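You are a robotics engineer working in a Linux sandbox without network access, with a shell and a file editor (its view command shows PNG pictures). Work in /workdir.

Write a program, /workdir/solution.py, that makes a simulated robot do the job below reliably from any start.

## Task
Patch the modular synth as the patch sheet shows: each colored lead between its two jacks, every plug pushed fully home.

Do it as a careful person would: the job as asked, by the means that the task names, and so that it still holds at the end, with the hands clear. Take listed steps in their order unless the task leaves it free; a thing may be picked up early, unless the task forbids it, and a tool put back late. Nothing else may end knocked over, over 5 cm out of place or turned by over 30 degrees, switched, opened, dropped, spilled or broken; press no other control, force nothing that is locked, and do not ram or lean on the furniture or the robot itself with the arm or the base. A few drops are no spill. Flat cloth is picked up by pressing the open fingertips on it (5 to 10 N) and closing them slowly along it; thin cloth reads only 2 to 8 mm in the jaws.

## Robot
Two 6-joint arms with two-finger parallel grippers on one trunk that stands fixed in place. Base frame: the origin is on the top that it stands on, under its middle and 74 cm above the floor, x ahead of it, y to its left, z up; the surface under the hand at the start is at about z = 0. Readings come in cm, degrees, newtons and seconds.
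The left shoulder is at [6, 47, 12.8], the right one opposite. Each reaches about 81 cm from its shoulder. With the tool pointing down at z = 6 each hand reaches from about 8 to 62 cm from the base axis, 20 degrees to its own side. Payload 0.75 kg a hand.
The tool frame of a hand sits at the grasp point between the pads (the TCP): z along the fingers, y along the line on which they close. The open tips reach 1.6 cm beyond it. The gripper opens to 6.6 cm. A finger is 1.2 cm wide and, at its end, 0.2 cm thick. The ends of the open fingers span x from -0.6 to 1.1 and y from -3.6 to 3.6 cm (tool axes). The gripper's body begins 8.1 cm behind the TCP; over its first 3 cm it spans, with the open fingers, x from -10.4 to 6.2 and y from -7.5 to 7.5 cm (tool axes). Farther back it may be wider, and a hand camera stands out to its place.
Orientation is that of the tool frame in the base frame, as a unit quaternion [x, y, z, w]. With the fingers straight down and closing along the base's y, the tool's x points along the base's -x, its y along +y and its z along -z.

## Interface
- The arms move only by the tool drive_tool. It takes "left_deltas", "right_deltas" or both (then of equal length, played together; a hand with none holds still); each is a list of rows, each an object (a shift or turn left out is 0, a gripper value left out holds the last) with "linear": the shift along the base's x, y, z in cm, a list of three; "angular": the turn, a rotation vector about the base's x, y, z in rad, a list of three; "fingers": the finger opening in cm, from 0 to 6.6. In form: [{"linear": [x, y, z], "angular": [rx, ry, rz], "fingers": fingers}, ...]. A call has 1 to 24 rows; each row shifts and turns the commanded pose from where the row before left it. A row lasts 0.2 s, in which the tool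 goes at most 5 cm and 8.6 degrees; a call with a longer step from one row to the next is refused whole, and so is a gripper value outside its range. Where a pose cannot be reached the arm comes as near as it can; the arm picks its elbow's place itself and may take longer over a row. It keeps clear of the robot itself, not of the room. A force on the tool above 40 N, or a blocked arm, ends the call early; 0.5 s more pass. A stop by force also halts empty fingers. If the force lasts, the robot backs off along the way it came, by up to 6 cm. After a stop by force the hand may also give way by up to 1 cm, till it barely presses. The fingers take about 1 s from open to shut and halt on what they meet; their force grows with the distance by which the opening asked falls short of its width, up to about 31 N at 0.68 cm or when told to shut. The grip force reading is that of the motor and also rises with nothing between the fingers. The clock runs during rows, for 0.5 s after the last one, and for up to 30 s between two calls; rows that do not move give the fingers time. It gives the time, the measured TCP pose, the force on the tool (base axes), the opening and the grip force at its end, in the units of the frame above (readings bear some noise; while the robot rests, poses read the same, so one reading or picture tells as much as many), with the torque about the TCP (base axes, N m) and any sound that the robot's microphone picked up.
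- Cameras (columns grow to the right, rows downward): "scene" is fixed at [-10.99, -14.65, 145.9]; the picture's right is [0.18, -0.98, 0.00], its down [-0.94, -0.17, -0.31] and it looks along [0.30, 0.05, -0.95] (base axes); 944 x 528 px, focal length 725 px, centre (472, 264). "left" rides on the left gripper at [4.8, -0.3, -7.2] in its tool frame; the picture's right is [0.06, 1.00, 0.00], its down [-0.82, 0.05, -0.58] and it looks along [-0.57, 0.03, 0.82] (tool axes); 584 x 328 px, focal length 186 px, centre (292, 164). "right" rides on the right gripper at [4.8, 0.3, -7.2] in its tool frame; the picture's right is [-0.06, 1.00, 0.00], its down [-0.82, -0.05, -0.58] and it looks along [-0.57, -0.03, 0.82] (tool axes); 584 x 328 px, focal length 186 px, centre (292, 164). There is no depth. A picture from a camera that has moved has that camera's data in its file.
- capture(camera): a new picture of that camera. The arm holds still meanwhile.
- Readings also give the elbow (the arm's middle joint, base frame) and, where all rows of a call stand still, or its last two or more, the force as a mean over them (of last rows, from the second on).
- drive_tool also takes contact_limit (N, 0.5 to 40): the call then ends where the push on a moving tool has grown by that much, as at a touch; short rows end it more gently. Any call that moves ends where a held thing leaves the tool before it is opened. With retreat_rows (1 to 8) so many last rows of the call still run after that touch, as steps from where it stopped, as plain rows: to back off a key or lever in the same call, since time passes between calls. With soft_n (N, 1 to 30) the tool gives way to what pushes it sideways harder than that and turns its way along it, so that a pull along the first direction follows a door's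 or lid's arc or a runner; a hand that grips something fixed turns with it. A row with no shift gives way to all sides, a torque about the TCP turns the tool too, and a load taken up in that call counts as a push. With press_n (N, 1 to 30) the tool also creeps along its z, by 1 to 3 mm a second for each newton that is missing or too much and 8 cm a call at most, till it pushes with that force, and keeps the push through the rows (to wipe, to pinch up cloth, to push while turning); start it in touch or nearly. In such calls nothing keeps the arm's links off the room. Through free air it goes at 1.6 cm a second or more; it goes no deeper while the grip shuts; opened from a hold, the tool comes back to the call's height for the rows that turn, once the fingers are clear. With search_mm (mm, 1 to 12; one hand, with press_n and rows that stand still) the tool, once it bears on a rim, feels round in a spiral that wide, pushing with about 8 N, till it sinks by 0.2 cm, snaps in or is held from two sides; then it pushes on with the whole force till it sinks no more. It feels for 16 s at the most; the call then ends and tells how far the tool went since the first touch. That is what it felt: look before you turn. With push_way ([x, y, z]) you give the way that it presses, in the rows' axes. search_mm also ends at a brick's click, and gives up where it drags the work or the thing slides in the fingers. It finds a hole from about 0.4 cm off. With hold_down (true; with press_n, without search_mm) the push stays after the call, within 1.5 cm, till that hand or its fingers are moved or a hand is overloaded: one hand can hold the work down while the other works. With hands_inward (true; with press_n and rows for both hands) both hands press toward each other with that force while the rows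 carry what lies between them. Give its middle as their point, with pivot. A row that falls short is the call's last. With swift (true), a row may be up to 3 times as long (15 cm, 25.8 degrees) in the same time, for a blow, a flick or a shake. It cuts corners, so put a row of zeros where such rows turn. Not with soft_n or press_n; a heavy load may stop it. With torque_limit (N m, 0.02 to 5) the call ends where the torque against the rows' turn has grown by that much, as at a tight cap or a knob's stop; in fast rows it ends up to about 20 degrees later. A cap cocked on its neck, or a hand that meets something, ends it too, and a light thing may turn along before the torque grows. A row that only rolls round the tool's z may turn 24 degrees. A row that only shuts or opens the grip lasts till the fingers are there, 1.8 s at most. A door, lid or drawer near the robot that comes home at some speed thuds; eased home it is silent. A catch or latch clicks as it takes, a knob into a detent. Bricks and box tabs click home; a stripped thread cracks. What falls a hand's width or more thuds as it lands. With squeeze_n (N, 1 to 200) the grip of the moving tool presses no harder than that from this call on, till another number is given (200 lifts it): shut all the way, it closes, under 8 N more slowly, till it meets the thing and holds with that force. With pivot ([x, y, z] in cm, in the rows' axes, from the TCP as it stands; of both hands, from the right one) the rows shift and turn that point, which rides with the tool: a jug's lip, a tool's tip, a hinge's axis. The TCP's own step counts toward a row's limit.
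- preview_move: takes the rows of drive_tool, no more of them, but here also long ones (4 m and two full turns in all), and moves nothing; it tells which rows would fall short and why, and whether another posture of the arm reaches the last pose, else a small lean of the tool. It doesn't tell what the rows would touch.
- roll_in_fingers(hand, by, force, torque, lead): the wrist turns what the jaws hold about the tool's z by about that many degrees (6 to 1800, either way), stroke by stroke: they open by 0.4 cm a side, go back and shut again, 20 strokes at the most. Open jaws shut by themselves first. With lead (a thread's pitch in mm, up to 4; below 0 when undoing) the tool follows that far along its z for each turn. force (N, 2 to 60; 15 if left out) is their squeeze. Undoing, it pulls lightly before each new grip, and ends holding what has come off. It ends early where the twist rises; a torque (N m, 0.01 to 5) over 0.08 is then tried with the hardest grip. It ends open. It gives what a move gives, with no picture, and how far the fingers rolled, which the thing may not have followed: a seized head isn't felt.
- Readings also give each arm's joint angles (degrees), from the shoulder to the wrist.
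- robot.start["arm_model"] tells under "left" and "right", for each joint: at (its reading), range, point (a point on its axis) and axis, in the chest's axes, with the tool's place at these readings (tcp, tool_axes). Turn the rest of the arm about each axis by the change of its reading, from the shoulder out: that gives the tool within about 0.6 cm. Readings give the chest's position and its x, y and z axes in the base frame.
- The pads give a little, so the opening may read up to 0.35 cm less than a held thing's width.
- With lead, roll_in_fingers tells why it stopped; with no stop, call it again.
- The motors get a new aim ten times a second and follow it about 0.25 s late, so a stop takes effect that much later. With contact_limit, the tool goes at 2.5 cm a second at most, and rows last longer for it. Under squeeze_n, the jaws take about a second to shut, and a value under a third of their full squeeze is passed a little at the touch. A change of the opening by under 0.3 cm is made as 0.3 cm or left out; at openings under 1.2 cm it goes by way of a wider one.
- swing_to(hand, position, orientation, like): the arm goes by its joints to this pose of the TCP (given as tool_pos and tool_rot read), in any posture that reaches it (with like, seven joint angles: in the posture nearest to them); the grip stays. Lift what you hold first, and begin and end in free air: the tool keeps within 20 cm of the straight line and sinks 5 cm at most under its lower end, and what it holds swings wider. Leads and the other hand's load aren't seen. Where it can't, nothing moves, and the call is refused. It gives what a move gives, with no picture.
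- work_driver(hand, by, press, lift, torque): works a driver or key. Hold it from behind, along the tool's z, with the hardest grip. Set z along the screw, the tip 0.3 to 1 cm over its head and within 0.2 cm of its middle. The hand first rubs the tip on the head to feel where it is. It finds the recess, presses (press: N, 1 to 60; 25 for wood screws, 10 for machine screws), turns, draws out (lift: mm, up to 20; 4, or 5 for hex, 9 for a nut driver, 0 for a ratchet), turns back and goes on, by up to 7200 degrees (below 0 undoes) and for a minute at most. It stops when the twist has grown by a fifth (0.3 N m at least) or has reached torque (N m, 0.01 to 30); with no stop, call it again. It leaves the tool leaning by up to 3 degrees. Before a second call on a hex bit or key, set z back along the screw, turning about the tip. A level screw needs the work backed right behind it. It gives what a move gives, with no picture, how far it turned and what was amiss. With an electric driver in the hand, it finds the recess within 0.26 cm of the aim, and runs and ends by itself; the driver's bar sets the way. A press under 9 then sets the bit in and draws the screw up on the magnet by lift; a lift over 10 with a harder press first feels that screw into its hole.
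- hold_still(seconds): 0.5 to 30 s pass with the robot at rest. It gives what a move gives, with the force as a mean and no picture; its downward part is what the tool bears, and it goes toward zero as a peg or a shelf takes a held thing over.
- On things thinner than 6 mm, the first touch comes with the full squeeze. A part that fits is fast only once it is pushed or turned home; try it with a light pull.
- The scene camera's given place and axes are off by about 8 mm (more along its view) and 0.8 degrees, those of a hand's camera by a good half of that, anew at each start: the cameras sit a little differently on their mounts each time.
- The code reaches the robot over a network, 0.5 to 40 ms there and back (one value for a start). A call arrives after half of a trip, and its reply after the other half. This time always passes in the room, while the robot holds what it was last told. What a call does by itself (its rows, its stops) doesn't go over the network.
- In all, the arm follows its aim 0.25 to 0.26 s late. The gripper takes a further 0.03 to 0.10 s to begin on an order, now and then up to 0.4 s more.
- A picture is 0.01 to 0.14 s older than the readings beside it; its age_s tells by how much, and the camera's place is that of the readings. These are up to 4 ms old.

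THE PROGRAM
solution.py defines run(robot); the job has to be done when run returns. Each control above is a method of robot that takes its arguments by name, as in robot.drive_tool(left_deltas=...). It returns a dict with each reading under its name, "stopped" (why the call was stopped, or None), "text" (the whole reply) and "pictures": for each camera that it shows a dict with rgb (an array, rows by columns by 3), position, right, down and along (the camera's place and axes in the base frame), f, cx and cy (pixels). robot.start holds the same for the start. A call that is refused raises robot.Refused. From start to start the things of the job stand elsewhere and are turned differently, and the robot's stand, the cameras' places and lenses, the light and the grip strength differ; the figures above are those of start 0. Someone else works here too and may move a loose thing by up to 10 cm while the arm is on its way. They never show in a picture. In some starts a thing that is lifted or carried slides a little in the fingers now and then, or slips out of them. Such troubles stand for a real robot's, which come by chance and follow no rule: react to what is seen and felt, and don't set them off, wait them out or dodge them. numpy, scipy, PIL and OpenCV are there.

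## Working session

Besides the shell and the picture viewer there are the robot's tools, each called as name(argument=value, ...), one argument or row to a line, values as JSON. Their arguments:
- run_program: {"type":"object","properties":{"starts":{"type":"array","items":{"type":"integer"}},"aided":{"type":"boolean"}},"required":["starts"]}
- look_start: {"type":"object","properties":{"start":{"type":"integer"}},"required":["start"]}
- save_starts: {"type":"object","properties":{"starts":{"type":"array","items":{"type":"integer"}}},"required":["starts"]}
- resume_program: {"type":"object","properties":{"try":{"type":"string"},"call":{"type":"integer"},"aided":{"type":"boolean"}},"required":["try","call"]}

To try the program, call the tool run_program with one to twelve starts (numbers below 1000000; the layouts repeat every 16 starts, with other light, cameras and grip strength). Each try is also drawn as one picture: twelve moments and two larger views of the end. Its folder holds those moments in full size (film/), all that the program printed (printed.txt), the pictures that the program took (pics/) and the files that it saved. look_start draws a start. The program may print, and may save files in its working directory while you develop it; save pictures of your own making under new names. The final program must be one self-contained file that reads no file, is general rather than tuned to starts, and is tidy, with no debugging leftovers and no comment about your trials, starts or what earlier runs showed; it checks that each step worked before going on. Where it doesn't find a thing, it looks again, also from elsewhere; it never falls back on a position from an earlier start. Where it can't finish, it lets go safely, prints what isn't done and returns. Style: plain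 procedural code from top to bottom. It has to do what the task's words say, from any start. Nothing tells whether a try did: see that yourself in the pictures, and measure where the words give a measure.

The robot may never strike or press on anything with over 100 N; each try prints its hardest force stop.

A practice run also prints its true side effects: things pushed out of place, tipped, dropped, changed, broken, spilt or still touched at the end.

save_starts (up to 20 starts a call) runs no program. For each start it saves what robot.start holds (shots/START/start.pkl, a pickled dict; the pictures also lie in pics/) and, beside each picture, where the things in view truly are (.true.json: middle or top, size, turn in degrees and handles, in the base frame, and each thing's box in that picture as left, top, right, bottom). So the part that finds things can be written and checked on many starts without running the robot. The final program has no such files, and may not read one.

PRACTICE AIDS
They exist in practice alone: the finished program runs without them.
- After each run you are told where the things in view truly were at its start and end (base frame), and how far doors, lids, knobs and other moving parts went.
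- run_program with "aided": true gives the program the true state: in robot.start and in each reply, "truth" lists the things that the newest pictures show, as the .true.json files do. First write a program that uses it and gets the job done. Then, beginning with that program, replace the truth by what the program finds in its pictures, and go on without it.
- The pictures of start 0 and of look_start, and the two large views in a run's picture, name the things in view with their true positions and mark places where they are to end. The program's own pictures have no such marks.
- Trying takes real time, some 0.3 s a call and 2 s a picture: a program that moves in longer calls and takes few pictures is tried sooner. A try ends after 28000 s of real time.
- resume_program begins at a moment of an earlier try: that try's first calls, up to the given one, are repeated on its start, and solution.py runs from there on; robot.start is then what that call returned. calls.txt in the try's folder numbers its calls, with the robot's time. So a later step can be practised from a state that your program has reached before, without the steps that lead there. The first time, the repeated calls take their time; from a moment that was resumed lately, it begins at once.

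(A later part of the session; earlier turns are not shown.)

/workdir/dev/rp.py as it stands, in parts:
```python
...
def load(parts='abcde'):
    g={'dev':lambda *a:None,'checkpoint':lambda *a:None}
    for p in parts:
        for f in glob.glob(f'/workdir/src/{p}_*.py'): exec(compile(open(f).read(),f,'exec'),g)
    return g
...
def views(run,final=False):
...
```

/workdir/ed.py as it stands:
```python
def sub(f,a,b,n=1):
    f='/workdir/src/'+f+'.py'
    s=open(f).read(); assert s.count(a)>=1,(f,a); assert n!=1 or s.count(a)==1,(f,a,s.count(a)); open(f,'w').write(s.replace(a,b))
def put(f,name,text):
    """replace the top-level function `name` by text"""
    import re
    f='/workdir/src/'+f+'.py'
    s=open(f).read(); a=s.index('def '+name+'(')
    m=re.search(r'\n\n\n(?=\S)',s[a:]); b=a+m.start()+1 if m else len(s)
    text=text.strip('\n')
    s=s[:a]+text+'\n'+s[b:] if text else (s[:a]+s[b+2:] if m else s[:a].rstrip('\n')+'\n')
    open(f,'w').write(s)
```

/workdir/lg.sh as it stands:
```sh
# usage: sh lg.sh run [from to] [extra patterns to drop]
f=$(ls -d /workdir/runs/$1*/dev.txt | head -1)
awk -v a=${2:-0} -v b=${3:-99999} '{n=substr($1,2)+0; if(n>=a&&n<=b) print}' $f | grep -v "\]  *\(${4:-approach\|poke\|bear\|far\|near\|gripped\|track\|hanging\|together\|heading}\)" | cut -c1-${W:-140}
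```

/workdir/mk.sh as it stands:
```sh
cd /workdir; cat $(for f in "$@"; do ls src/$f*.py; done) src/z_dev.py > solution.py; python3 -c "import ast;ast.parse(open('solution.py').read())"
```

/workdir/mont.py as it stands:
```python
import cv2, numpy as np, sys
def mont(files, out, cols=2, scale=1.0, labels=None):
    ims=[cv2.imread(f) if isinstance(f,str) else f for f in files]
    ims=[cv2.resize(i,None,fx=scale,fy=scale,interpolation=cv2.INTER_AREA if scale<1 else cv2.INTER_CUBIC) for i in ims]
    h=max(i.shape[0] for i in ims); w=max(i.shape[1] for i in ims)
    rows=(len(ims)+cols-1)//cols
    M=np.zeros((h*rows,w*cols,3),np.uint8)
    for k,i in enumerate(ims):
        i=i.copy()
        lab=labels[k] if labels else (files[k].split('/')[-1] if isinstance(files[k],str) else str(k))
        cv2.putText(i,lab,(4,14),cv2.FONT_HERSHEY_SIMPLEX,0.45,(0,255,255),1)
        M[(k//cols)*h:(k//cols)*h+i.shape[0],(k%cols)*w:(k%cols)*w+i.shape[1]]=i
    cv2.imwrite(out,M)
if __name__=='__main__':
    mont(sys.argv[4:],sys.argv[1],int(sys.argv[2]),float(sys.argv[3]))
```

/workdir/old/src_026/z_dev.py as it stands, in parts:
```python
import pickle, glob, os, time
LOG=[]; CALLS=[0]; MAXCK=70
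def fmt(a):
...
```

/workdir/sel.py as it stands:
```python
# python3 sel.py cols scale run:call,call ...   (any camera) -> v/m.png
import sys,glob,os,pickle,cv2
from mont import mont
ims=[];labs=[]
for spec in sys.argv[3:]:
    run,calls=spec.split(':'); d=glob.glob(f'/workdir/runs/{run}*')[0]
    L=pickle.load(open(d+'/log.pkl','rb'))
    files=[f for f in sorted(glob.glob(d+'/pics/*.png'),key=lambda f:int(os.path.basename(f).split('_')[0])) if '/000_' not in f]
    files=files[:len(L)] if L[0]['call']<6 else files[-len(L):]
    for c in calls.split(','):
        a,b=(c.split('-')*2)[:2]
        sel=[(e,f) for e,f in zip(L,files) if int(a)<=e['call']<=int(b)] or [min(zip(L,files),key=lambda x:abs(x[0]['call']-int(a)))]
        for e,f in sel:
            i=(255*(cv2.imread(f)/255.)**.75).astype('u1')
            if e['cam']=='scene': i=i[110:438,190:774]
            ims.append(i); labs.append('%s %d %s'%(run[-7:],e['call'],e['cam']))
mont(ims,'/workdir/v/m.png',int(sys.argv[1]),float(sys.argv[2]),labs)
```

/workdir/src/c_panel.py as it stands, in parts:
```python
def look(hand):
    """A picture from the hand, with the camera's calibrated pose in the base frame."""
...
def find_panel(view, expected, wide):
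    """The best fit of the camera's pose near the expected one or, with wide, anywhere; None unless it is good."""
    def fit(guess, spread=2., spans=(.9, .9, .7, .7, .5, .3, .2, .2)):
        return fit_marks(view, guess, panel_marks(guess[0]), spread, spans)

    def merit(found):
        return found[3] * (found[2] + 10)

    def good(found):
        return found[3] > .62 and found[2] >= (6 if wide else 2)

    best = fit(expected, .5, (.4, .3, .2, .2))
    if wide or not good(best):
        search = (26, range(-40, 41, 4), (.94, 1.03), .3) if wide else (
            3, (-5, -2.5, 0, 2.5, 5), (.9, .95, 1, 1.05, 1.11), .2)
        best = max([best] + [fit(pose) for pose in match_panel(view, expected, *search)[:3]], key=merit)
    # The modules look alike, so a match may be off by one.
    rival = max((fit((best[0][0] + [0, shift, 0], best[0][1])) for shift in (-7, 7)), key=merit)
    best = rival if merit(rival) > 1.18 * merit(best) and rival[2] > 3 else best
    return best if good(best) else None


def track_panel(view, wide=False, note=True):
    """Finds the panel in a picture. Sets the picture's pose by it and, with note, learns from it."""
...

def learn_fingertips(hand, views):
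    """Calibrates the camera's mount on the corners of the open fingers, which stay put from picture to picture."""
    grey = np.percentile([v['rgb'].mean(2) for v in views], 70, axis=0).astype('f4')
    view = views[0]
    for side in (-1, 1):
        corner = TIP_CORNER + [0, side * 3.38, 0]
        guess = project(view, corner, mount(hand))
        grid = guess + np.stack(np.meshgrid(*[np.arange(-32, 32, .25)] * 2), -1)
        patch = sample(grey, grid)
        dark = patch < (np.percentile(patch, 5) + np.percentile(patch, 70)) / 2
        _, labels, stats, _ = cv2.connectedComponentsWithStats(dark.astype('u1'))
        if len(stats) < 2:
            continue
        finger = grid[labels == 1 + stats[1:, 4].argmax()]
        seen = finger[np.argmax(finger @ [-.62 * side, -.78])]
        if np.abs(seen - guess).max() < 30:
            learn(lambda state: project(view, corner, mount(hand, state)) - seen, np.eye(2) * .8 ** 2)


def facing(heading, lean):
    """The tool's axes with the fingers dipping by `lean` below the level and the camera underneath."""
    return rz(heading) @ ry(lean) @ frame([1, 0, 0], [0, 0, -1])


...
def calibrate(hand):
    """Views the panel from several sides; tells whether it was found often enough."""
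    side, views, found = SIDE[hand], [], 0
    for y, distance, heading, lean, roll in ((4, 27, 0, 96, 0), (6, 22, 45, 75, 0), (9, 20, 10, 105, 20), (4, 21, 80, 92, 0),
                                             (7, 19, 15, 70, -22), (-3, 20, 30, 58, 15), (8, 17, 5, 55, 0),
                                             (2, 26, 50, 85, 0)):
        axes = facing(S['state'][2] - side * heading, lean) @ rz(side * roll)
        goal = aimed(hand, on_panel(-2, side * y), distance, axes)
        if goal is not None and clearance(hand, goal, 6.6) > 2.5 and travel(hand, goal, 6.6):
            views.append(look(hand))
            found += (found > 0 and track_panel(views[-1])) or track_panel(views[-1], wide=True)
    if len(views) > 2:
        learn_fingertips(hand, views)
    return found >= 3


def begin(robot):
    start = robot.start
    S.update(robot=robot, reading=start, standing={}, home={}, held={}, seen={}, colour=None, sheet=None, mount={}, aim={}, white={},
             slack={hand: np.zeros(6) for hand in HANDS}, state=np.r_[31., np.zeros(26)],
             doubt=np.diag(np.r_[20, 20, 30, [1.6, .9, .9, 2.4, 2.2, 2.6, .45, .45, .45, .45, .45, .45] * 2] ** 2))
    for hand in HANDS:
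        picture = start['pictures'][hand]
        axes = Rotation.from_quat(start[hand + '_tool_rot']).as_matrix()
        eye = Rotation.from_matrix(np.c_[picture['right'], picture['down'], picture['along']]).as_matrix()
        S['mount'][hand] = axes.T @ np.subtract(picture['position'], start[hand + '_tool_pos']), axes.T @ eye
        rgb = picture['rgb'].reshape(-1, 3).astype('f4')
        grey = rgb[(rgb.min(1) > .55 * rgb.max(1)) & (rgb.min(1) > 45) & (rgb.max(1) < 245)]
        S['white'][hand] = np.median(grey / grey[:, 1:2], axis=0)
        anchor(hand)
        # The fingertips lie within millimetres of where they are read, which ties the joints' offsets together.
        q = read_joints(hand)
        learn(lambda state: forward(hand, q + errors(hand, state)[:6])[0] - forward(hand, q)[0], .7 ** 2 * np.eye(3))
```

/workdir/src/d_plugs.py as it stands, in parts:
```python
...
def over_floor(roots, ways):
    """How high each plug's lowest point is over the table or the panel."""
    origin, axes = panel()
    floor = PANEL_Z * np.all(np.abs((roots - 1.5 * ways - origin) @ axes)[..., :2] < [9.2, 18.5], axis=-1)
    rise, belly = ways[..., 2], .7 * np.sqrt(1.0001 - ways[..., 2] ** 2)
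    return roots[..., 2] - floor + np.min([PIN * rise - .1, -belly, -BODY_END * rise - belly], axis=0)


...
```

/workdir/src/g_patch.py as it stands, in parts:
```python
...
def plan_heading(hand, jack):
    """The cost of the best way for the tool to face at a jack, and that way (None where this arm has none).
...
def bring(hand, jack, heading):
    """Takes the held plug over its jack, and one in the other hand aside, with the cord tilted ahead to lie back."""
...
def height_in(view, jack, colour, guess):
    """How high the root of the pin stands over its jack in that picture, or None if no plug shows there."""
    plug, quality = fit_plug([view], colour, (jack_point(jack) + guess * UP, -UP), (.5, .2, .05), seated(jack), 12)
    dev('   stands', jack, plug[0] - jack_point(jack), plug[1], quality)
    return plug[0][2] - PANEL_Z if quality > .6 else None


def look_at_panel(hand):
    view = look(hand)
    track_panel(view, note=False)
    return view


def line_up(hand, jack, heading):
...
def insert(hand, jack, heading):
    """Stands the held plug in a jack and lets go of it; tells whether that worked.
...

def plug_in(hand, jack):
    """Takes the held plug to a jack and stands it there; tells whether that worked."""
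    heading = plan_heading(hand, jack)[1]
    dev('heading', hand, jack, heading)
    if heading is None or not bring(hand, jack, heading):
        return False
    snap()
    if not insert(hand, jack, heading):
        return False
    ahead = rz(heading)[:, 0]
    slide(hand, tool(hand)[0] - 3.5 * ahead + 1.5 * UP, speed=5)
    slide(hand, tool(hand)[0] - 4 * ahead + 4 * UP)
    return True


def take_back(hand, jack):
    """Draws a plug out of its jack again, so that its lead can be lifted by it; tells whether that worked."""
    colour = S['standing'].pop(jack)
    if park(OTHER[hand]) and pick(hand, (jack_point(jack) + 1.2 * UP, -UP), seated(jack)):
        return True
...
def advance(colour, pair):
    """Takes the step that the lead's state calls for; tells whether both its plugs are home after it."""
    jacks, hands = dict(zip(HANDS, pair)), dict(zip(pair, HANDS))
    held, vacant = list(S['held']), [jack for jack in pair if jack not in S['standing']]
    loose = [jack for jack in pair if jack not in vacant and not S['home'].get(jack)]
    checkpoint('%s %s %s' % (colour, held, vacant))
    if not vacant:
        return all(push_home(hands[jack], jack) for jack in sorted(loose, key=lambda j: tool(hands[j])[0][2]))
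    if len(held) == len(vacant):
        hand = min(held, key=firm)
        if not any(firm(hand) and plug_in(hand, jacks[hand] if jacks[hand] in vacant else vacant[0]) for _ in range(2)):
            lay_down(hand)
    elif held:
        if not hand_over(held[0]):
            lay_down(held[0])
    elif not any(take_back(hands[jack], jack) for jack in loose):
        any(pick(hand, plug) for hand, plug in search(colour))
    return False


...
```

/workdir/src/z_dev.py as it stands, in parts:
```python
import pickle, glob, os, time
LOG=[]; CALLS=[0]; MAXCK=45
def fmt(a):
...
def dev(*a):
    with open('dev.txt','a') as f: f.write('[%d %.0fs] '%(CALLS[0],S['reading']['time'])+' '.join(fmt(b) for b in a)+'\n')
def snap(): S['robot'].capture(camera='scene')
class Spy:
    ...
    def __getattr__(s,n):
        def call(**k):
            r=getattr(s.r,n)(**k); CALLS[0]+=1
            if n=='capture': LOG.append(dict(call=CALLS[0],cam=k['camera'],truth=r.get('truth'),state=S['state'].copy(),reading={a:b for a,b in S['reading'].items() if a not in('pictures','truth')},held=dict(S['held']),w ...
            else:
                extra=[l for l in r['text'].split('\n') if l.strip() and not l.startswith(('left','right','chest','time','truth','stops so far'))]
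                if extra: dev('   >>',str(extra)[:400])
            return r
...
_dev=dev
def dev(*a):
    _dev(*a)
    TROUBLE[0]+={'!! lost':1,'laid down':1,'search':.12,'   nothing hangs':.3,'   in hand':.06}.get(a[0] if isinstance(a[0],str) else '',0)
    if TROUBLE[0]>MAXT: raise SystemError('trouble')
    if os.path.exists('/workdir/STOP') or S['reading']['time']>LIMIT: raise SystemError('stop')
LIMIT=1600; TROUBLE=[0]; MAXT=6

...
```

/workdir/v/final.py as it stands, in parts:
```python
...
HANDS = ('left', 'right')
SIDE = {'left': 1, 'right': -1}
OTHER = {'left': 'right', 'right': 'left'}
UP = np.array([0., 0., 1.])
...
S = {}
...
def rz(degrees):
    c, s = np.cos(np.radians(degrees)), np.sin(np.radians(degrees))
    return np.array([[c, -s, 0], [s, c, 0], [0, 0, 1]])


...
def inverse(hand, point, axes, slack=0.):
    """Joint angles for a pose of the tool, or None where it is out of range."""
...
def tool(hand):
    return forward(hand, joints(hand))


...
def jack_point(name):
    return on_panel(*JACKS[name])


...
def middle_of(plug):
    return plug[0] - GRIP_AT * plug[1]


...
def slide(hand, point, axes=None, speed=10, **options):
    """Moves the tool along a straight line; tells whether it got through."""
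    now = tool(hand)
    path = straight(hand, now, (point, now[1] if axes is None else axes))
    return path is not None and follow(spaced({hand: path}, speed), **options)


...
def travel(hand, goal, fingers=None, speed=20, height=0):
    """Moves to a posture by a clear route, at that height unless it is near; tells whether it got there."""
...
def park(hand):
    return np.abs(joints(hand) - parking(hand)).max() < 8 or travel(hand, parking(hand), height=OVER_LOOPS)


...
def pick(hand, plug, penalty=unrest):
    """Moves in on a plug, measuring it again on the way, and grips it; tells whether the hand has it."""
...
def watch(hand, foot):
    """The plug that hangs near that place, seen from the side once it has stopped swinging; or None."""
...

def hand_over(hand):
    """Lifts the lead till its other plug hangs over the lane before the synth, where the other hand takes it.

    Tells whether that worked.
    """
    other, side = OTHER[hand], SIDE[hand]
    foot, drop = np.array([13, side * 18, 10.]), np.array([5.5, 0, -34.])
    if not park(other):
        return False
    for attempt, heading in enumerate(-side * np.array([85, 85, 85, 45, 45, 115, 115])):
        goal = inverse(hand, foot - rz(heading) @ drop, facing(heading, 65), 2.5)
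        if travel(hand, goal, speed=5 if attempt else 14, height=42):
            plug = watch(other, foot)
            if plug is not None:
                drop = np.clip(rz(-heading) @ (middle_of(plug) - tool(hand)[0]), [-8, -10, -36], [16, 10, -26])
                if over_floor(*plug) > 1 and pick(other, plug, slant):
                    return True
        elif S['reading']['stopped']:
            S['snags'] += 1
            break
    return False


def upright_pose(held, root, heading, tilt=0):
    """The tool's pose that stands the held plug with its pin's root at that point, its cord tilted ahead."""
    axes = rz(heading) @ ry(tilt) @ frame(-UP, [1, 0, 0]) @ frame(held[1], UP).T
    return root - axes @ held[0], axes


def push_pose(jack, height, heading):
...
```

```bash
cd /workdir; python3 - <<'E'
from ed import *
sub('c_panel','for shift in (-7, 7)), key=merit)','for shift in (-7, -3.5, 3.5, 7)), key=merit)')
s=open('src/c_panel.py').read()
s=s.replace('''def learn_fingertips(''','''def look_for_panel(hand):
    """A picture from the hand, by which the synth's place is brought up to date; tells also whether it showed."""
    view = look(hand)
    return view, track_panel(view) or track_panel(view, wide=True)


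def learn_fingertips(''')
s=s.replace('''            views.append(look(hand))
            found += (found > 0 and track_panel(views[-1])) or track_panel(views[-1], wide=True)
''','''            views.append(look(hand))
            found += (found > 0 and track_panel(views[-1])) or track_panel(views[-1], wide=True)
''')
open('src/c_panel.py','w').write(s)
sub('g_patch','''            view = look(hand)
            if not track_panel(view):
                track_panel(view, wide=True)
            height = height_in(view, jack, S['colour'], guess)
''','''            height = height_in(look_for_panel(hand)[0], jack, S['colour'], guess)
''')
put('g_patch','plug_in','''
def plug_in(hand, jack):
    """Takes the held plug to a jack, following the synth if that is moved, and stands it there; tells if that worked."""
    for _ in range(3):
        aim, heading = jack_point(jack), plan_heading(hand, jack)[1]
        dev('heading', hand, jack, heading)
        if heading is None or not bring(hand, jack, heading):
            return False
        look_for_panel(hand)
        if np.linalg.norm(jack_point(jack) - aim) < 1.5:
            break
    snap()
    if not insert(hand, jack, heading):
        return False
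    ahead = rz(heading)[:, 0]
    slide(hand, tool(hand)[0] - 3.5 * ahead + 1.5 * UP, speed=5)
    slide(hand, tool(hand)[0] - 4 * ahead + 4 * UP)
    return True
''')
s=open('src/z_dev.py').read()
s=s.replace("            r=getattr(s.r,n)(**k); CALLS[0]+=1\n","            if n=='drive_tool': inject(k)\n            r=getattr(s.r,n)(**k); CALLS[0]+=1\n")
s+='''
import sys,json
FAULTS=json.load(open('/workdir/faults.json')).get(os.getcwd().split('start')[-1],[]) if os.path.exists('/workdir/faults.json') else []
def inject(k):
    names=set(); f=sys._getframe()
    while f: names.add(f.f_code.co_name); f=f.f_back
    done=S.setdefault('faults',[])
    for i,(colour,func,held,what,at) in enumerate(FAULTS):
        if i in done or colour!=S['colour'] or func not in names or held!=len(S['held']): continue
        if what=='shift':
            S['state']=S['state']+np.r_[at,np.zeros(24)]; done.append(i); _dev('!! FAULT shift'); return
        hands=[h for h in S['held'] if (h+'_deltas' in k)==(what=='moving')]
        rows=next(v for a,v in k.items() if a.endswith('_deltas'))
        if not hands or len(rows)<4 or func=='hand_over' and names&{'park','watch','pick'}: continue
        h=hands[0]; n=max(int(at*len(rows)),1); n=min(n,16)
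        for a in list(k):
            if a.endswith('_deltas'): k[a]=k[a][:n]+[{}]*8
        k.setdefault(h+'_deltas',[{}]*(n+8))
        k[h+'_deltas'][n]={'fingers':2.6}; k[h+'_deltas'][n+4]={'fingers':0}
        done.append(i); _dev('!! FAULT',func,h); return
'''
s=s.replace('MAXT=6','MAXT=16').replace('LIMIT=1600','LIMIT=2300').replace('MAXCK=45','MAXCK=70')
open('src/z_dev.py','w').write(s)
import json
json.dump({'37':[['blue','hand_over',1,'moving',.5],['yellow','watch',1,'other',.9],['red','line_up',2,'moving',.9],['orange','line_up',1,'moving',.9],['green','together',2,'moving',.6]],
           '46':[['blue','watch',1,'other',.9],['blue','bring',2,'shift',[2,7,4]],['yellow','line_up',1,'moving',.9],['red','hand_over',1,'moving',.8],['orange','line_up',2,'other',.9],['green','line_up',1,'moving',.9]],
           '36':[['blue','line_up',1,'moving',.9],['yellow','line_up',2,'moving',.9],['red','line_up',1,'moving',.9],['orange','hand_over',1,'moving',.7],['green','watch',1,'other',.9]],
           '34':[['blue','together',2,'moving',.5],['yellow','hand_over',1,'moving',.3],['red','watch',1,'other',.9],['orange','bring',2,'shift',[-4,-6,-6]],['orange','line_up',2,'moving',.9],['green','line_up',2,'other',.9]]},open('faults.json','w'))
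E
sh mk.sh a_ b_ c_ d_ e_ f_ g_ h_
```

```text
(no output)
```

run_program(
  starts=[37,46,36,34],
  aided=true,
)

```text
start 37: the program ran to its end; ended at 1398 s after 1074 calls; force stops 0; side effects: none; picture: runs/033_start37/film.png
truly, at the start (base frame, cm): yellow patch lead middle [40.1, 25.9, 0.6]; yellow plug middle [38.0, 38.7, 0.7], turned 180.0 degrees; yellow plug middle [42.2, 38.8, 0.7], turned 176.0 degrees; green patch lead middle [36.8, -49.3, 0.6]; green plug middle [24.3, -53.1, 0.7], turned -82.0 degrees; green plug middle [23.7, -49.0, 0.7], turned -86.0 degrees; red patch lead middle [36.3, -42.0, 0.5]; red plug middle [23.3, -40.4, 0.7], turned -108.0 degrees; red plug middle [24.6, -36.2, 0.7], turned -112.0 degrees; blue patch lead middle [30.9, 27.6, 0.6]; blue plug middle [24.6, 39.0, 0.7], turned -160.0 degrees; blue plug middle [28.7, 40.5, 0.7], turned -165.0 degrees; orange patch lead middle [47.3, 24.7, 0.6]; orange plug middle [47.6, 37.7, 0.7], turned 169.0 degrees; orange plug middle [51.8, 37.0, 0.7], turned 165.0 degrees; modular synth middle [30.2, -6.3, 3.8], turned -106.0 degrees
truly, at the end (base frame, cm): yellow patch lead middle [32.8, 9.3, 16.7]; yellow plug middle [31.6, 2.4, 6.3], turned -24.0 degrees; yellow plug middle [32.5, 5.8, 6.3], turned 25.0 degrees; green patch lead middle [30.8, -3.2, 13.5]; green plug middle [22.7, -11.4, 6.3], turned -47.0 degrees; green plug middle [28.6, 8.7, 6.3], turned -83.0 degrees; red patch lead middle [32.3, -0.4, 10.6]; red plug middle [29.6, -4.3, 6.3], turned -19.0 degrees; red plug middle [30.6, -1.0, 6.3], turned -14.0 degrees; blue patch lead middle [33.0, -15.6, 13.8]; blue plug middle [28.6, -7.7, 6.3], turned 109.0 degrees; blue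 plug middle [25.6, -17.7, 6.3], turned 109.0 degrees; orange patch lead middle [28.8, -19.6, 14.3]; orange plug middle [20.7, -18.1, 6.3], turned -64.0 degrees; orange plug middle [27.1, -12.7, 6.3], turned -79.0 degrees

start 46: the program ran to its end; ended at 1384 s after 1075 calls; force stops 0; side effects: none; picture: runs/033_start46/film.png
truly, at the start (base frame, cm): yellow patch lead middle [40.2, 30.9, 0.6]; yellow plug middle [38.0, 43.7, 0.7], turned 180.0 degrees; yellow plug middle [42.4, 43.8, 0.7], turned 176.0 degrees; green patch lead middle [36.0, -49.9, 0.6]; green plug middle [24.3, -44.2, 0.7], turned -110.0 degrees; red patch lead middle [36.2, -31.0, 0.6]; red plug middle [23.8, -35.1, 0.7], turned -81.0 degrees; red plug middle [23.1, -30.8, 0.7], turned -86.0 degrees; blue patch lead middle [29.3, 32.0, 0.6]; blue plug middle [24.9, 44.3, 0.7], turned -170.0 degrees; blue plug middle [29.2, 45.1, 0.7], turned -174.0 degrees; orange patch lead middle [49.9, 33.1, 0.6]; orange plug middle [46.7, 45.8, 0.7], turned -176.0 degrees; orange plug middle [51.1, 46.1, 0.7], turned -180.0 degrees; modular synth middle [32.8, -3.2, 3.8], turned -94.0 degrees; patch sheet middle [57.2, -4.4, 13.3], turned -88.0 degrees
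truly, at the end (base frame, cm): yellow patch lead middle [38.6, 6.0, 13.9]; yellow plug middle [32.2, 5.6, 6.3], turned -64.0 degrees; yellow plug middle [32.4, 9.1, 6.3], turned -53.0 degrees; green patch lead middle [32.4, 0.6, 14.0]; green plug middle [26.5, -9.8, 6.3], turned -15.0 degrees; green plug middle [27.9, 11.2, 6.3], turned -69.0 degrees; red patch lead middle [38.0, -1.7, 12.8]; red plug middle [31.7, -1.4, 6.3], turned -161.0 degrees; red plug middle [31.9, 2.1, 6.3], turned -8.0 degrees; blue patch lead middle [36.8, -12.3, 10.2]; blue plug middle [30.8, -15.3, 6.3], turned -11.0 degrees; blue plug middle [31.5, -4.8, 6.3], turned -98.0 degrees; orange patch lead middle [33.7, -17.0, 14.9]; orange plug middle [26.1, -16.8, 6.3], turned -61.0 degrees; orange plug middle [31.1, -10.1, 6.3], turned -76.0 degrees

start 36: the program crashed; ended at 1352 s after 928 calls; force stops 0; side effects: none; picture: runs/033_start36/film.png
truly, at the start (base frame, cm): yellow patch lead middle [40.2, 35.9, 0.6]; yellow plug middle [38.0, 48.7, 0.7], turned 180.0 degrees; yellow plug middle [42.4, 48.8, 0.7], turned 176.0 degrees; green patch lead middle [36.7, -37.8, 1.1]; green plug middle [25.6, -44.4, 0.7], turned -66.0 degrees; green plug middle [24.0, -40.7, 0.7], turned -67.0 degrees; red patch lead middle [36.4, -35.6, 1.1]; red plug middle [23.4, -35.4, 0.7], turned -100.0 degrees; red plug middle [24.1, -31.4, 0.7], turned -100.0 degrees; blue patch lead middle [26.8, 36.7, 0.6]; blue plug middle [25.4, 49.6, 0.7], turned 177.0 degrees; blue plug middle [29.8, 49.4, 0.7], turned 173.0 degrees; orange patch lead middle [49.0, 33.9, 0.6]; orange plug middle [47.5, 46.8, 0.7], turned 177.0 degrees; modular synth middle [30.3, 6.1, 3.8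], turned -94.0 degrees; patch sheet middle [59.2, -3.4, 13.3], turned -89.0 degrees
truly, at the end (base frame, cm): yellow patch lead middle [34.8, 13.5, 11.0]; yellow plug middle [29.7, 14.9, 6.3], turned -109.0 degrees; yellow plug middle [29.9, 18.4, 6.3], turned -84.0 degrees; green patch lead middle [25.8, -27.6, 0.6]; green plug middle [29.7, -39.4, 0.7], turned -156.0 degrees; green plug middle [25.9, -40.3, 0.7], turned -179.0 degrees; red patch lead middle [35.8, 9.2, 13.7]; red plug middle [29.2, 7.9, 6.3], turned -10.0 degrees; red plug middle [29.4, 11.4, 6.3], turned -87.0 degrees; blue patch lead middle [33.2, -0.1, 16.9]; blue plug middle [28.3, -6.0, 6.3], turned -59.0 degrees; blue plug middle [29.0, 4.4, 6.3], turned -67.0 degrees; orange patch lead middle [42.6, 13.1, 3.2]; orange plug middle [41.4, 27.0, 0.7], turned 16.0 degrees; orange plug middle [32.8, 22.1, 6.9], turned 31.0 degrees; modular synth middle [30.3, 6.1, 3.8], turned -94.0 degrees
Traceback (most recent call last):
  File "solution.py", line 1636, in run
    try: _run(robot)
         ~~~~^^^^^^^
  File "solution.py", line 1582, in run
    patch_lead(colour, patch[colour])
    ~~~~~~~~~~^^^^^^^^^^^^^^^^^^^^^^^
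  File "solution.py", line 1490, in patch_lead
    if S['reading']['time'] < PATIENCE and S['snags'] < 2 and advance(colour, pair):
                                                              ~~~~~~~^^^^^^^^^^^^^^
  File "solution.py", line 1478, in advance
    if not hand_over(held[0]):
           ~~~~~~~~~^^^^^^^^^
  File "solution.py", line 1224, in hand_over
    if travel(hand, goal, speed=5 if attempt else 14, height=42):
       ~~~~~~^^^^^^^^^^^^^^^^^^^^^^^^^^^^^^^^^^^^^^^^^^^^^^^^^^^
  File "solution.py", line 415, in travel
    return path is not None and follow(spaced({hand: path}, speed), fingers)
                                ~~~~~~^^^^^^^^^^^^^^^^^^^^^^^^^^^^^^^^^^^^^^
  File "solution.py", line 321, in follow
    through = drive(aims, fingers, **options)
  File "solution.py", line 290, in drive
    dev('!! lost', hand, opening(hand))
    ~~~^^^^^^^^^^^^^^^^^^^^^^^^^^^^^^^^
  File "solution.py", line 1642, in dev
    if TROUBLE[0]>MAXT: raise SystemError('trouble')
                        ^^^^^^^^^^^^^^^^^^^^^^^^^^^^
SystemError: trouble

start 34: the program ran to its end; ended at 1196 s after 901 calls; force stops 0; side effects: none; picture: runs/033_start34/film.png
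truly, at the start (base frame, cm): yellow patch lead middle [39.9, 25.9, 0.4]; yellow plug middle [37.8, 38.7, 0.7], turned -180.0 degrees; yellow plug middle [41.9, 38.7, 0.7], turned -180.0 degrees; green patch lead middle [36.3, -54.1, 0.6]; green plug middle [23.3, -53.2, 0.7], turned -103.0 degrees; green plug middle [24.2, -49.0, 0.7], turned -107.0 degrees; red patch lead middle [37.1, -37.3, 0.6]; red plug middle [24.4, -40.0, 0.7], turned -88.0 degrees; red plug middle [24.2, -35.6, 0.7], turned -92.0 degrees; blue patch lead middle [15.7, 29.7, 0.6]; blue plug middle [21.6, 41.3, 0.7], turned 143.0 degrees; blue plug middle [25.1, 38.7, 0.7], turned 139.0 degrees; orange patch lead middle [44.6, 28.6, 0.8]; orange plug middle [51.2, 39.8, 0.7], turned 155.0 degrees; modular synth middle [31.7, -10.1, 3.8], turned -88.0 degrees; patch sheet middle [58.0, -6.2, 13.3], turned -92.0 degrees
truly, at the end (base frame, cm): yellow patch lead middle [36.6, -2.0, 13.5]; yellow plug middle [30.2, -1.4, 6.3], turned -51.0 degrees; yellow plug middle [30.1, 2.1, 6.3], turned -29.0 degrees; green patch lead middle [30.8, -6.4, 14.5]; green plug middle [26.1, -17.3, 6.3], turned -7.0 degrees; green plug middle [25.5, 3.7, 6.3], turned -66.0 degrees; red patch lead middle [36.7, -4.2, 13.5]; red plug middle [30.3, -4.9, 6.3], turned 96.0 degrees; red plug middle [30.5, -8.4, 6.3], turned -149.0 degrees; blue patch lead middle [37.4, -16.4, 11.4]; blue plug middle [30.9, -22.4, 6.3], turned -55.0 degrees; blue plug middle [30.6, -11.9, 6.3], turned -30.0 degrees; orange patch lead middle [34.6, -19.3, 11.0]; orange plug middle [26.4, -24.3, 6.3], turned -27.0 degrees; orange plug middle [30.7, -17.2, 6.3], turned 3.0 degrees
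```

```bash
cd /workdir; python3 sm.py 033_start36 | tail -32; for k in 37 46 34; do echo "-- $k"; python3 sm.py 033_start$k | grep -E "miss|!|LOST|LAY|MOVED|<|none|noheading|tog| 0 |z[0-9]|pick. pick|D.*D|home:0\.[1-9]|None|FAULT|srch.*srch.*srch" | cut -c1-220; cat runs/033_start$k/printed.txt; done
```

```text
74 128s blue L v2: D hh pickR [R 36]
94 161s blue L R v2: [L 32] IN
124 194s blue R v1: FAULT LINE_UP <heard: thud> LOST RIGHT
130 205s blue  v1: pickL [L 37]
142 221s blue L v2: D hh pickR [R 42]
162 253s blue L R v2: [L 40 z0.3 q1.0] IN
195 289s blue R v1: [R 35] IN
236 332s blue  v0: home:-0.03 home:0.01
275 378s yellow  v2: srchL2 pickL [L 34]
289 396s yellow L v2: D hhh pickR pickR [R 37]
312 434s yellow L R v2: FAULT LINE_UP LOST LEFT
317 443s yellow R v2: D 0 0 0 D 0 0 0 D 0 0 0 D 0 0 0 D 0 0 0 D 0 0 0 D 0 0 0 LAYR
420 686s yellow  v2: srchR3 pickR [R 34 z1.1 q0.8]
436 707s yellow R v2: D 0 hh pickL [L 37]
458 747s yellow R L v2: [R 34] IN
508 801s yellow L v1: <left-tool> LOST LEFT
520 816s yellow  v1: pickR [R 32]
533 834s yellow R v2: D hh 0 0 hh pickL pickL [L 37 z0.4 q1.0]
567 898s yellow R L v2: [R 31] IN
608 944s yellow L v1: [L 34] IN
638 979s yellow  v0: home:0.01 home:-0.01
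680 1029s red  v2: srchL0 srchL0 srchR0 srchR2 pickR [R 33]
708 1060s red R v2: D hh pickL [L 36]
730 1094s red R L v2: [R 34] IN
770 1138s red L v1: FAULT LINE_UP LOST LEFT
777 1152s red  v1: pickR [R 38 z0.3 q1.0]
791 1170s red R v2: D hhh pickL [L 40]
812 1207s red R L v2: [R 35] IN
842 1241s red L v1: [L 38] IN
872 1276s red  v0: home:-0.01 home:-0.03
910 1322s orange  v2: srchL2 pickL [L 33]
927 1345s orange L v2: D FAULT HAND_OVER <heard: thud> LOST LEFT
-- 37
55 89s blue L v2: D FAULT HAND_OVER <heard: thud> LOST LEFT
57 95s blue  v2: srchL1 pickL [L 33 z0.8 q0.7]
220 288s yellow L v2: D FAULT WATCH <heard: thud> LOST LEFT
262 356s yellow L R v2: tog0.3 [L 38] IN
378 482s red  v2: srchL0 srchL0 srchR0 srchR2 pickR [R 32]
424 541s red R L v2: FAULT LINE_UP LOST RIGHT
429 550s red L v2: D 0 hh pickR LOST RIGHT
452 595s red L v2: D 0 hhhhhhhh pickR [R 14]
488 659s red L R v2: LAYR
491 667s red L v2: D 0 hh pickR [R 40]
704 929s orange R v1: FAULT LINE_UP LOST RIGHT
710 941s orange  v1: pickL [L 41 z0.4 q1.0]
723 959s orange L v2: D D hh pickR [R 34]
904 1189s green R L v2: FAULT TOGETHER <heard: thud> LOST RIGHT
932 1238s green L R v2: tog0.7 [L 34] IN
-- 46
57 93s blue L v2: D FAULT WATCH <heard: thud> LOST LEFT
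97 160s blue L R v2: LAYL
101 171s blue R v2: D hh pickL pickL [L 27]
120 201s blue R L v2: FAULT SHIFT MOVED [-2.95 [R 31] miss [R 31] IN
312 423s yellow R v1: FAULT LINE_UP LOST RIGHT
330 452s yellow L v2: D hh pickR far!0.40 D hh pickR [R 33]
481 636s red  v2: srchL0 srchL0 srchR0 srchR2 pickR [R 35]
508 664s red R v2: D FAULT HAND_OVER <heard: thud> LOST RIGHT
692 899s orange L R v2: FAULT LINE_UP <heard: thud> LOST RIGHT
697 910s orange L v2: D hhhh pickR pickR [R 34]
915 1176s green L v1: FAULT LINE_UP <heard: thud> LOST LEFT
-- 34
70 117s blue L R v2: FAULT TOGETHER <heard: thud> LOST LEFT
72 123s blue R v2: D hh pickL pickL [L 37]
93 161s blue R L v2: tog-1.5 tog0.2 [R 36] IN
120 192s blue L v1: [L 38 z0.4 q1.0] IN
212 298s yellow L v2: D FAULT HAND_OVER <heard: thud> LOST LEFT
346 466s red  v2: srchL0 srchL0 srchR0 srchR2 pickR [R 35]
373 493s red R v2: D FAULT WATCH <heard: thud> LOST RIGHT
414 565s red R L v2: tog-0.1 [R 29] IN
449 603s red L v1: [L 38 z0.1 q1.0] IN
559 747s orange L R v2: FAULT SHIFT FAULT LINE_UP LOST LEFT
567 762s orange R v2: D 0 hh pickL [L 35]
592 812s orange R L v2: MOVED [5.86 [R 35] IN
729 965s green R v2: D hhh pickL near!0.21 pickL near!0.27 pickL [L 37]
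764 1013s green R L v2: FAULT LINE_UP LOST LEFT
```

```bash
cd /workdir; sh lg.sh 033_start36 312 345 "track" | cut -c1-170; sh lg.sh 033_start36 505 522 "track" | cut -c1-250;  python3 sel.py 4 0.68 033_start36:314-345,421-425,500-522
```

```text
[312 434s]    in hand right [ 0.   -0.    0.92] 36.95 0.02 1.00 1.25
[312 434s] == checkpoint yellow ['left', 'right'] ['SEQ PITCH', 'OSC PITCH']
[312 434s] heading left SEQ PITCH -18.66
[312 434s] together 1.47 6.38 4.07
[315 438s] !! FAULT line_up left
[316 442s] !! lost left 0.00
[317 443s] == checkpoint yellow ['right'] ['SEQ PITCH', 'OSC PITCH']
[318 446s] dangle right 85 [  5.5   0.  -34. ] [ 69.05 -23.9   73.5    6.94 106.13 -12.58]
[324 463s]    nothing hangs
[328 473s]    nothing hangs
[332 484s]    nothing hangs
[332 484s] dangle right 85 [  5.5   0.  -34. ] [ 69.05 -23.9   73.5    6.94 106.13 -12.58]
[338 495s]    nothing hangs
[342 505s]    nothing hangs
[505 796s]    stands OSC PITCH [-0.14 -0.08  1.87] [ 0.08  0.05 -1.  ] 1.00
[508 801s] == checkpoint yellow ['left'] ['SEQ PITCH']
[508 801s] heading left SEQ PITCH -18.68
[519 814s]    >> ['stopped in row 4 (left hand): the held thing left the tool; the commanded pose is now the measured one']
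[519 815s] !! lost left 0.00
[520 816s] == checkpoint yellow [] ['SEQ PITCH']
[521 820s] pick right ([29.12 15.04  7.4 ] [-0. -0. -1.]) (0.00 35 [-0.98 -0.2   0.  ])
```

View /workdir/v/m.png

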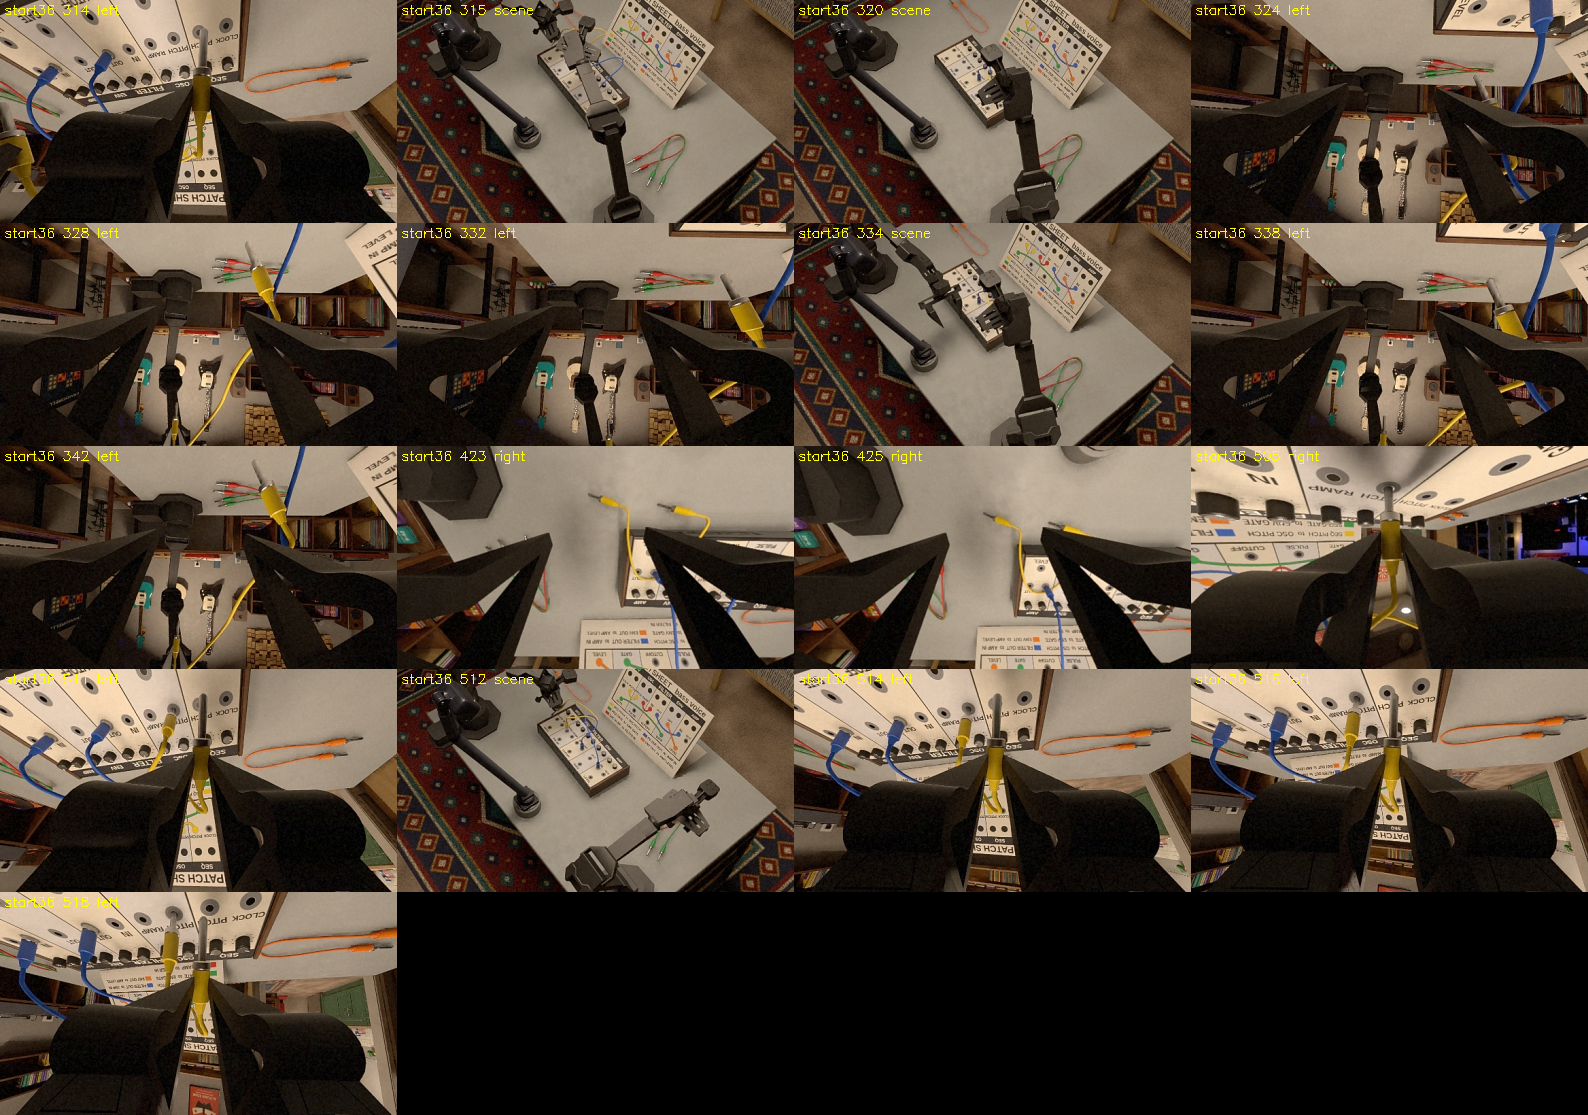

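```bash
cd /workdir; python3 - <<'E'
from ed import *
put('f_grip','hand_over','''
def hand_over(hand):
    """Lifts the lead till its other plug hangs over the lane before the synth, where the other hand takes it.

    Where nothing hangs there, the cord is first drawn aside, off whatever it lies over. Tells whether that worked.
    """
    other, side = OTHER[hand], SIDE[hand]
    foot, drop, draped = np.array([13, side * 18, 10.]), np.array([5.5, 0, -34.]), False
    if not park(other):
        return False
    for attempt, heading in enumerate(-side * np.array([85, 85, 85, 45, 45, 115, 115])):
        point = foot - rz(heading) @ drop
        if draped:
            travel(hand, inverse(hand, point + [6, side * 14, 9], facing(heading, 30), 2.5), speed=6)
        dev('dangle', hand, heading, drop, draped)
        if not S['reading']['stopped'] and travel(hand, inverse(hand, point, facing(heading, 65), 2.5),
                                                  speed=5 if attempt else 14, height=42):
            snap()
            plug = watch(other, foot)
            draped = plug is None
            if not draped:
                drop = np.clip(rz(-heading) @ (middle_of(plug) - tool(hand)[0]), [-8, -10, -36], [16, 10, -26])
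                if over_floor(*plug) > 1 and pick(other, plug, slant):
                    return True
        elif S['reading']['stopped']:
            S['snags'] += 1
            break
    return False
''')
E
cat > t57.py <<'E'
from dev.rp import *
V=list(views('032_start32',True)); S['held']={}
for hand in HANDS:
    side=SIDE[hand]
    for heading in -side*np.array([85,45,115]):
        point=np.array([13,side*18,10.])-rz(heading)@[5.5,0,-34]
        a=inverse(hand,point,facing(heading,65),2.5)
        print(hand,heading,a)
        for d in ([6,14,9],[8,10,10],[4,6,12],[10,14,6],[12,16,4]):
            for lean in (65,45,30):
                b=inverse(hand,point+np.array(d)*[1,side,1],facing(heading,lean),2.5)
                if hand=='left' and b is not None: print('    ',d,lean,b)
E
python3 t57.py
cat > t58.py <<'E'
from dev.rp import *
S.update(state=np.zeros(27),held={},sheet=None,colour=None,home={},standing={})
P={'blue': ['FILTER OUT', 'AMP IN'],'yellow': ['SEQ PITCH', 'OSC PITCH'], 'red': ['OSC RAMP', 'FILTER IN'], 'orange': ['ENV OUT', 'AMP LEVEL'], 'green': ['SEQ GATE', 'ENV GATE']}
for x in (30,34):
  for y in (-14,-12,8,10,12):
    out=[]
    for yaw in (-16,-8,0,8,16):
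        S['state'][:3]=x,y,yaw; S['standing']={}; S['home']={}; worst=(0,'')
        for c in P:
            S['standing'].update({j:c for j in P[c]})
            for h,j in zip(HANDS,P[c]): worst=max(worst,(plan_heading(h,j)[0],h[0]+' '+j))
            S['home'].update({j:True for j in P[c]})
        out.append('%4.0f %-13s'%worst)
    print(x,'%3d'%y,*out)
E
python3 t58.py
```

```text
left -85 [ 69.05 -23.9   73.5    6.94 106.13 -12.58]
     [8, 10, 10] 30 [-15.9  -25.29  69.52  74.78 118.2  -51.  ]
     [4, 6, 12] 45 [ 20.39 -17.59  43.82  47.54 120.02 -27.46]
     [4, 6, 12] 30 [  1.86 -28.5   65.5   65.96 109.7  -39.4 ]
     [10, 14, 6] 30 [-27.18 -25.46  79.73  74.99 123.87 -64.88]
     [12, 16, 4] 30 [-29.71 -23.11  82.58  72.58 124.46 -71.63]
left -45 [ 98.49 -18.63  69.45 -21.52 112.19  42.29]
     [8, 10, 10] 45 [ 77.61 -29.15  58.31 -23.78 109.1   16.14]
     [8, 10, 10] 30 [111.21 -39.69  75.7  -53.96 101.48  33.29]
     [4, 6, 12] 45 [107.48 -18.12  44.21 -46.06 119.43  26.61]
     [4, 6, 12] 30 [126.64 -29.11  65.8  -64.99 109.01  38.7 ]
     [10, 14, 6] 65 [ 35.75 -24.5   56.25   4.67 123.45  -5.82]
     [10, 14, 6] 45 [ 19.81 -39.18  75.16  17.88 101.32 -14.78]
     [10, 14, 6] 30 [-51.74 -47.96  88.97  73.71 116.36 -46.66]
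     [12, 16, 4] 65 [ 18.97 -27.37  64.56  12.3  119.5  -17.74]
     [12, 16, 4] 45 [ -9.68 -39.97  81.45  36.68 105.01 -34.02]
     [12, 16, 4] 30 [-47.26 -46.94  94.31  68.28 111.33 -52.11]
left -115 [ 51.77 -16.07  67.24  24.57 114.83 -50.03]
     [4, 6, 12] 30 [  6.47  -9.35  50.44  81.6  123.9  -48.66]
right 85 [ 69.05 -23.9   73.5    6.94 106.13 -12.58]
right 45 [ 98.49 -18.63  69.45 -21.52 112.19  42.29]
right 115 [ 51.77 -16.07  67.24  24.57 114.83 -50.03]
30 -14   14 l OSC RAMP      21 l ENV OUT       40 l ENV OUT       53 l ENV OUT       60 l ENV OUT    
30 -12   14 l OSC RAMP      14 l OSC RAMP      21 l ENV OUT       40 l ENV OUT       52 l ENV OUT    
30   8   27 r FILTER IN     20 r FILTER IN     15 r FILTER IN     14 r FILTER IN     14 r FILTER IN  
30  10   36 r FILTER IN     25 r FILTER IN     19 r FILTER IN     15 r FILTER IN     14 r FILTER IN  
30  12   51 r OSC PITCH     36 r OSC PITCH     24 r FILTER IN     18 r FILTER IN     14 r FILTER IN  
34 -14   14 l OSC RAMP      23 l ENV OUT       43 l ENV OUT       59 l ENV OUT       64 l ENV OUT    
34 -12   14 l OSC RAMP      14 l OSC RAMP      29 l ENV OUT       43 l ENV OUT       57 l ENV OUT    
34   8   29 r FILTER IN     21 r FILTER IN     16 r FILTER IN     14 r FILTER IN     14 r FILTER IN  
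34  10   49 r OSC PITCH     27 r FILTER IN     20 r FILTER IN     15 r FILTER IN     14 r FILTER IN  
34  12   55 r OSC PITCH     50 r OSC PITCH     25 r FILTER IN     19 r FILTER IN     15 r FILTER IN  
```

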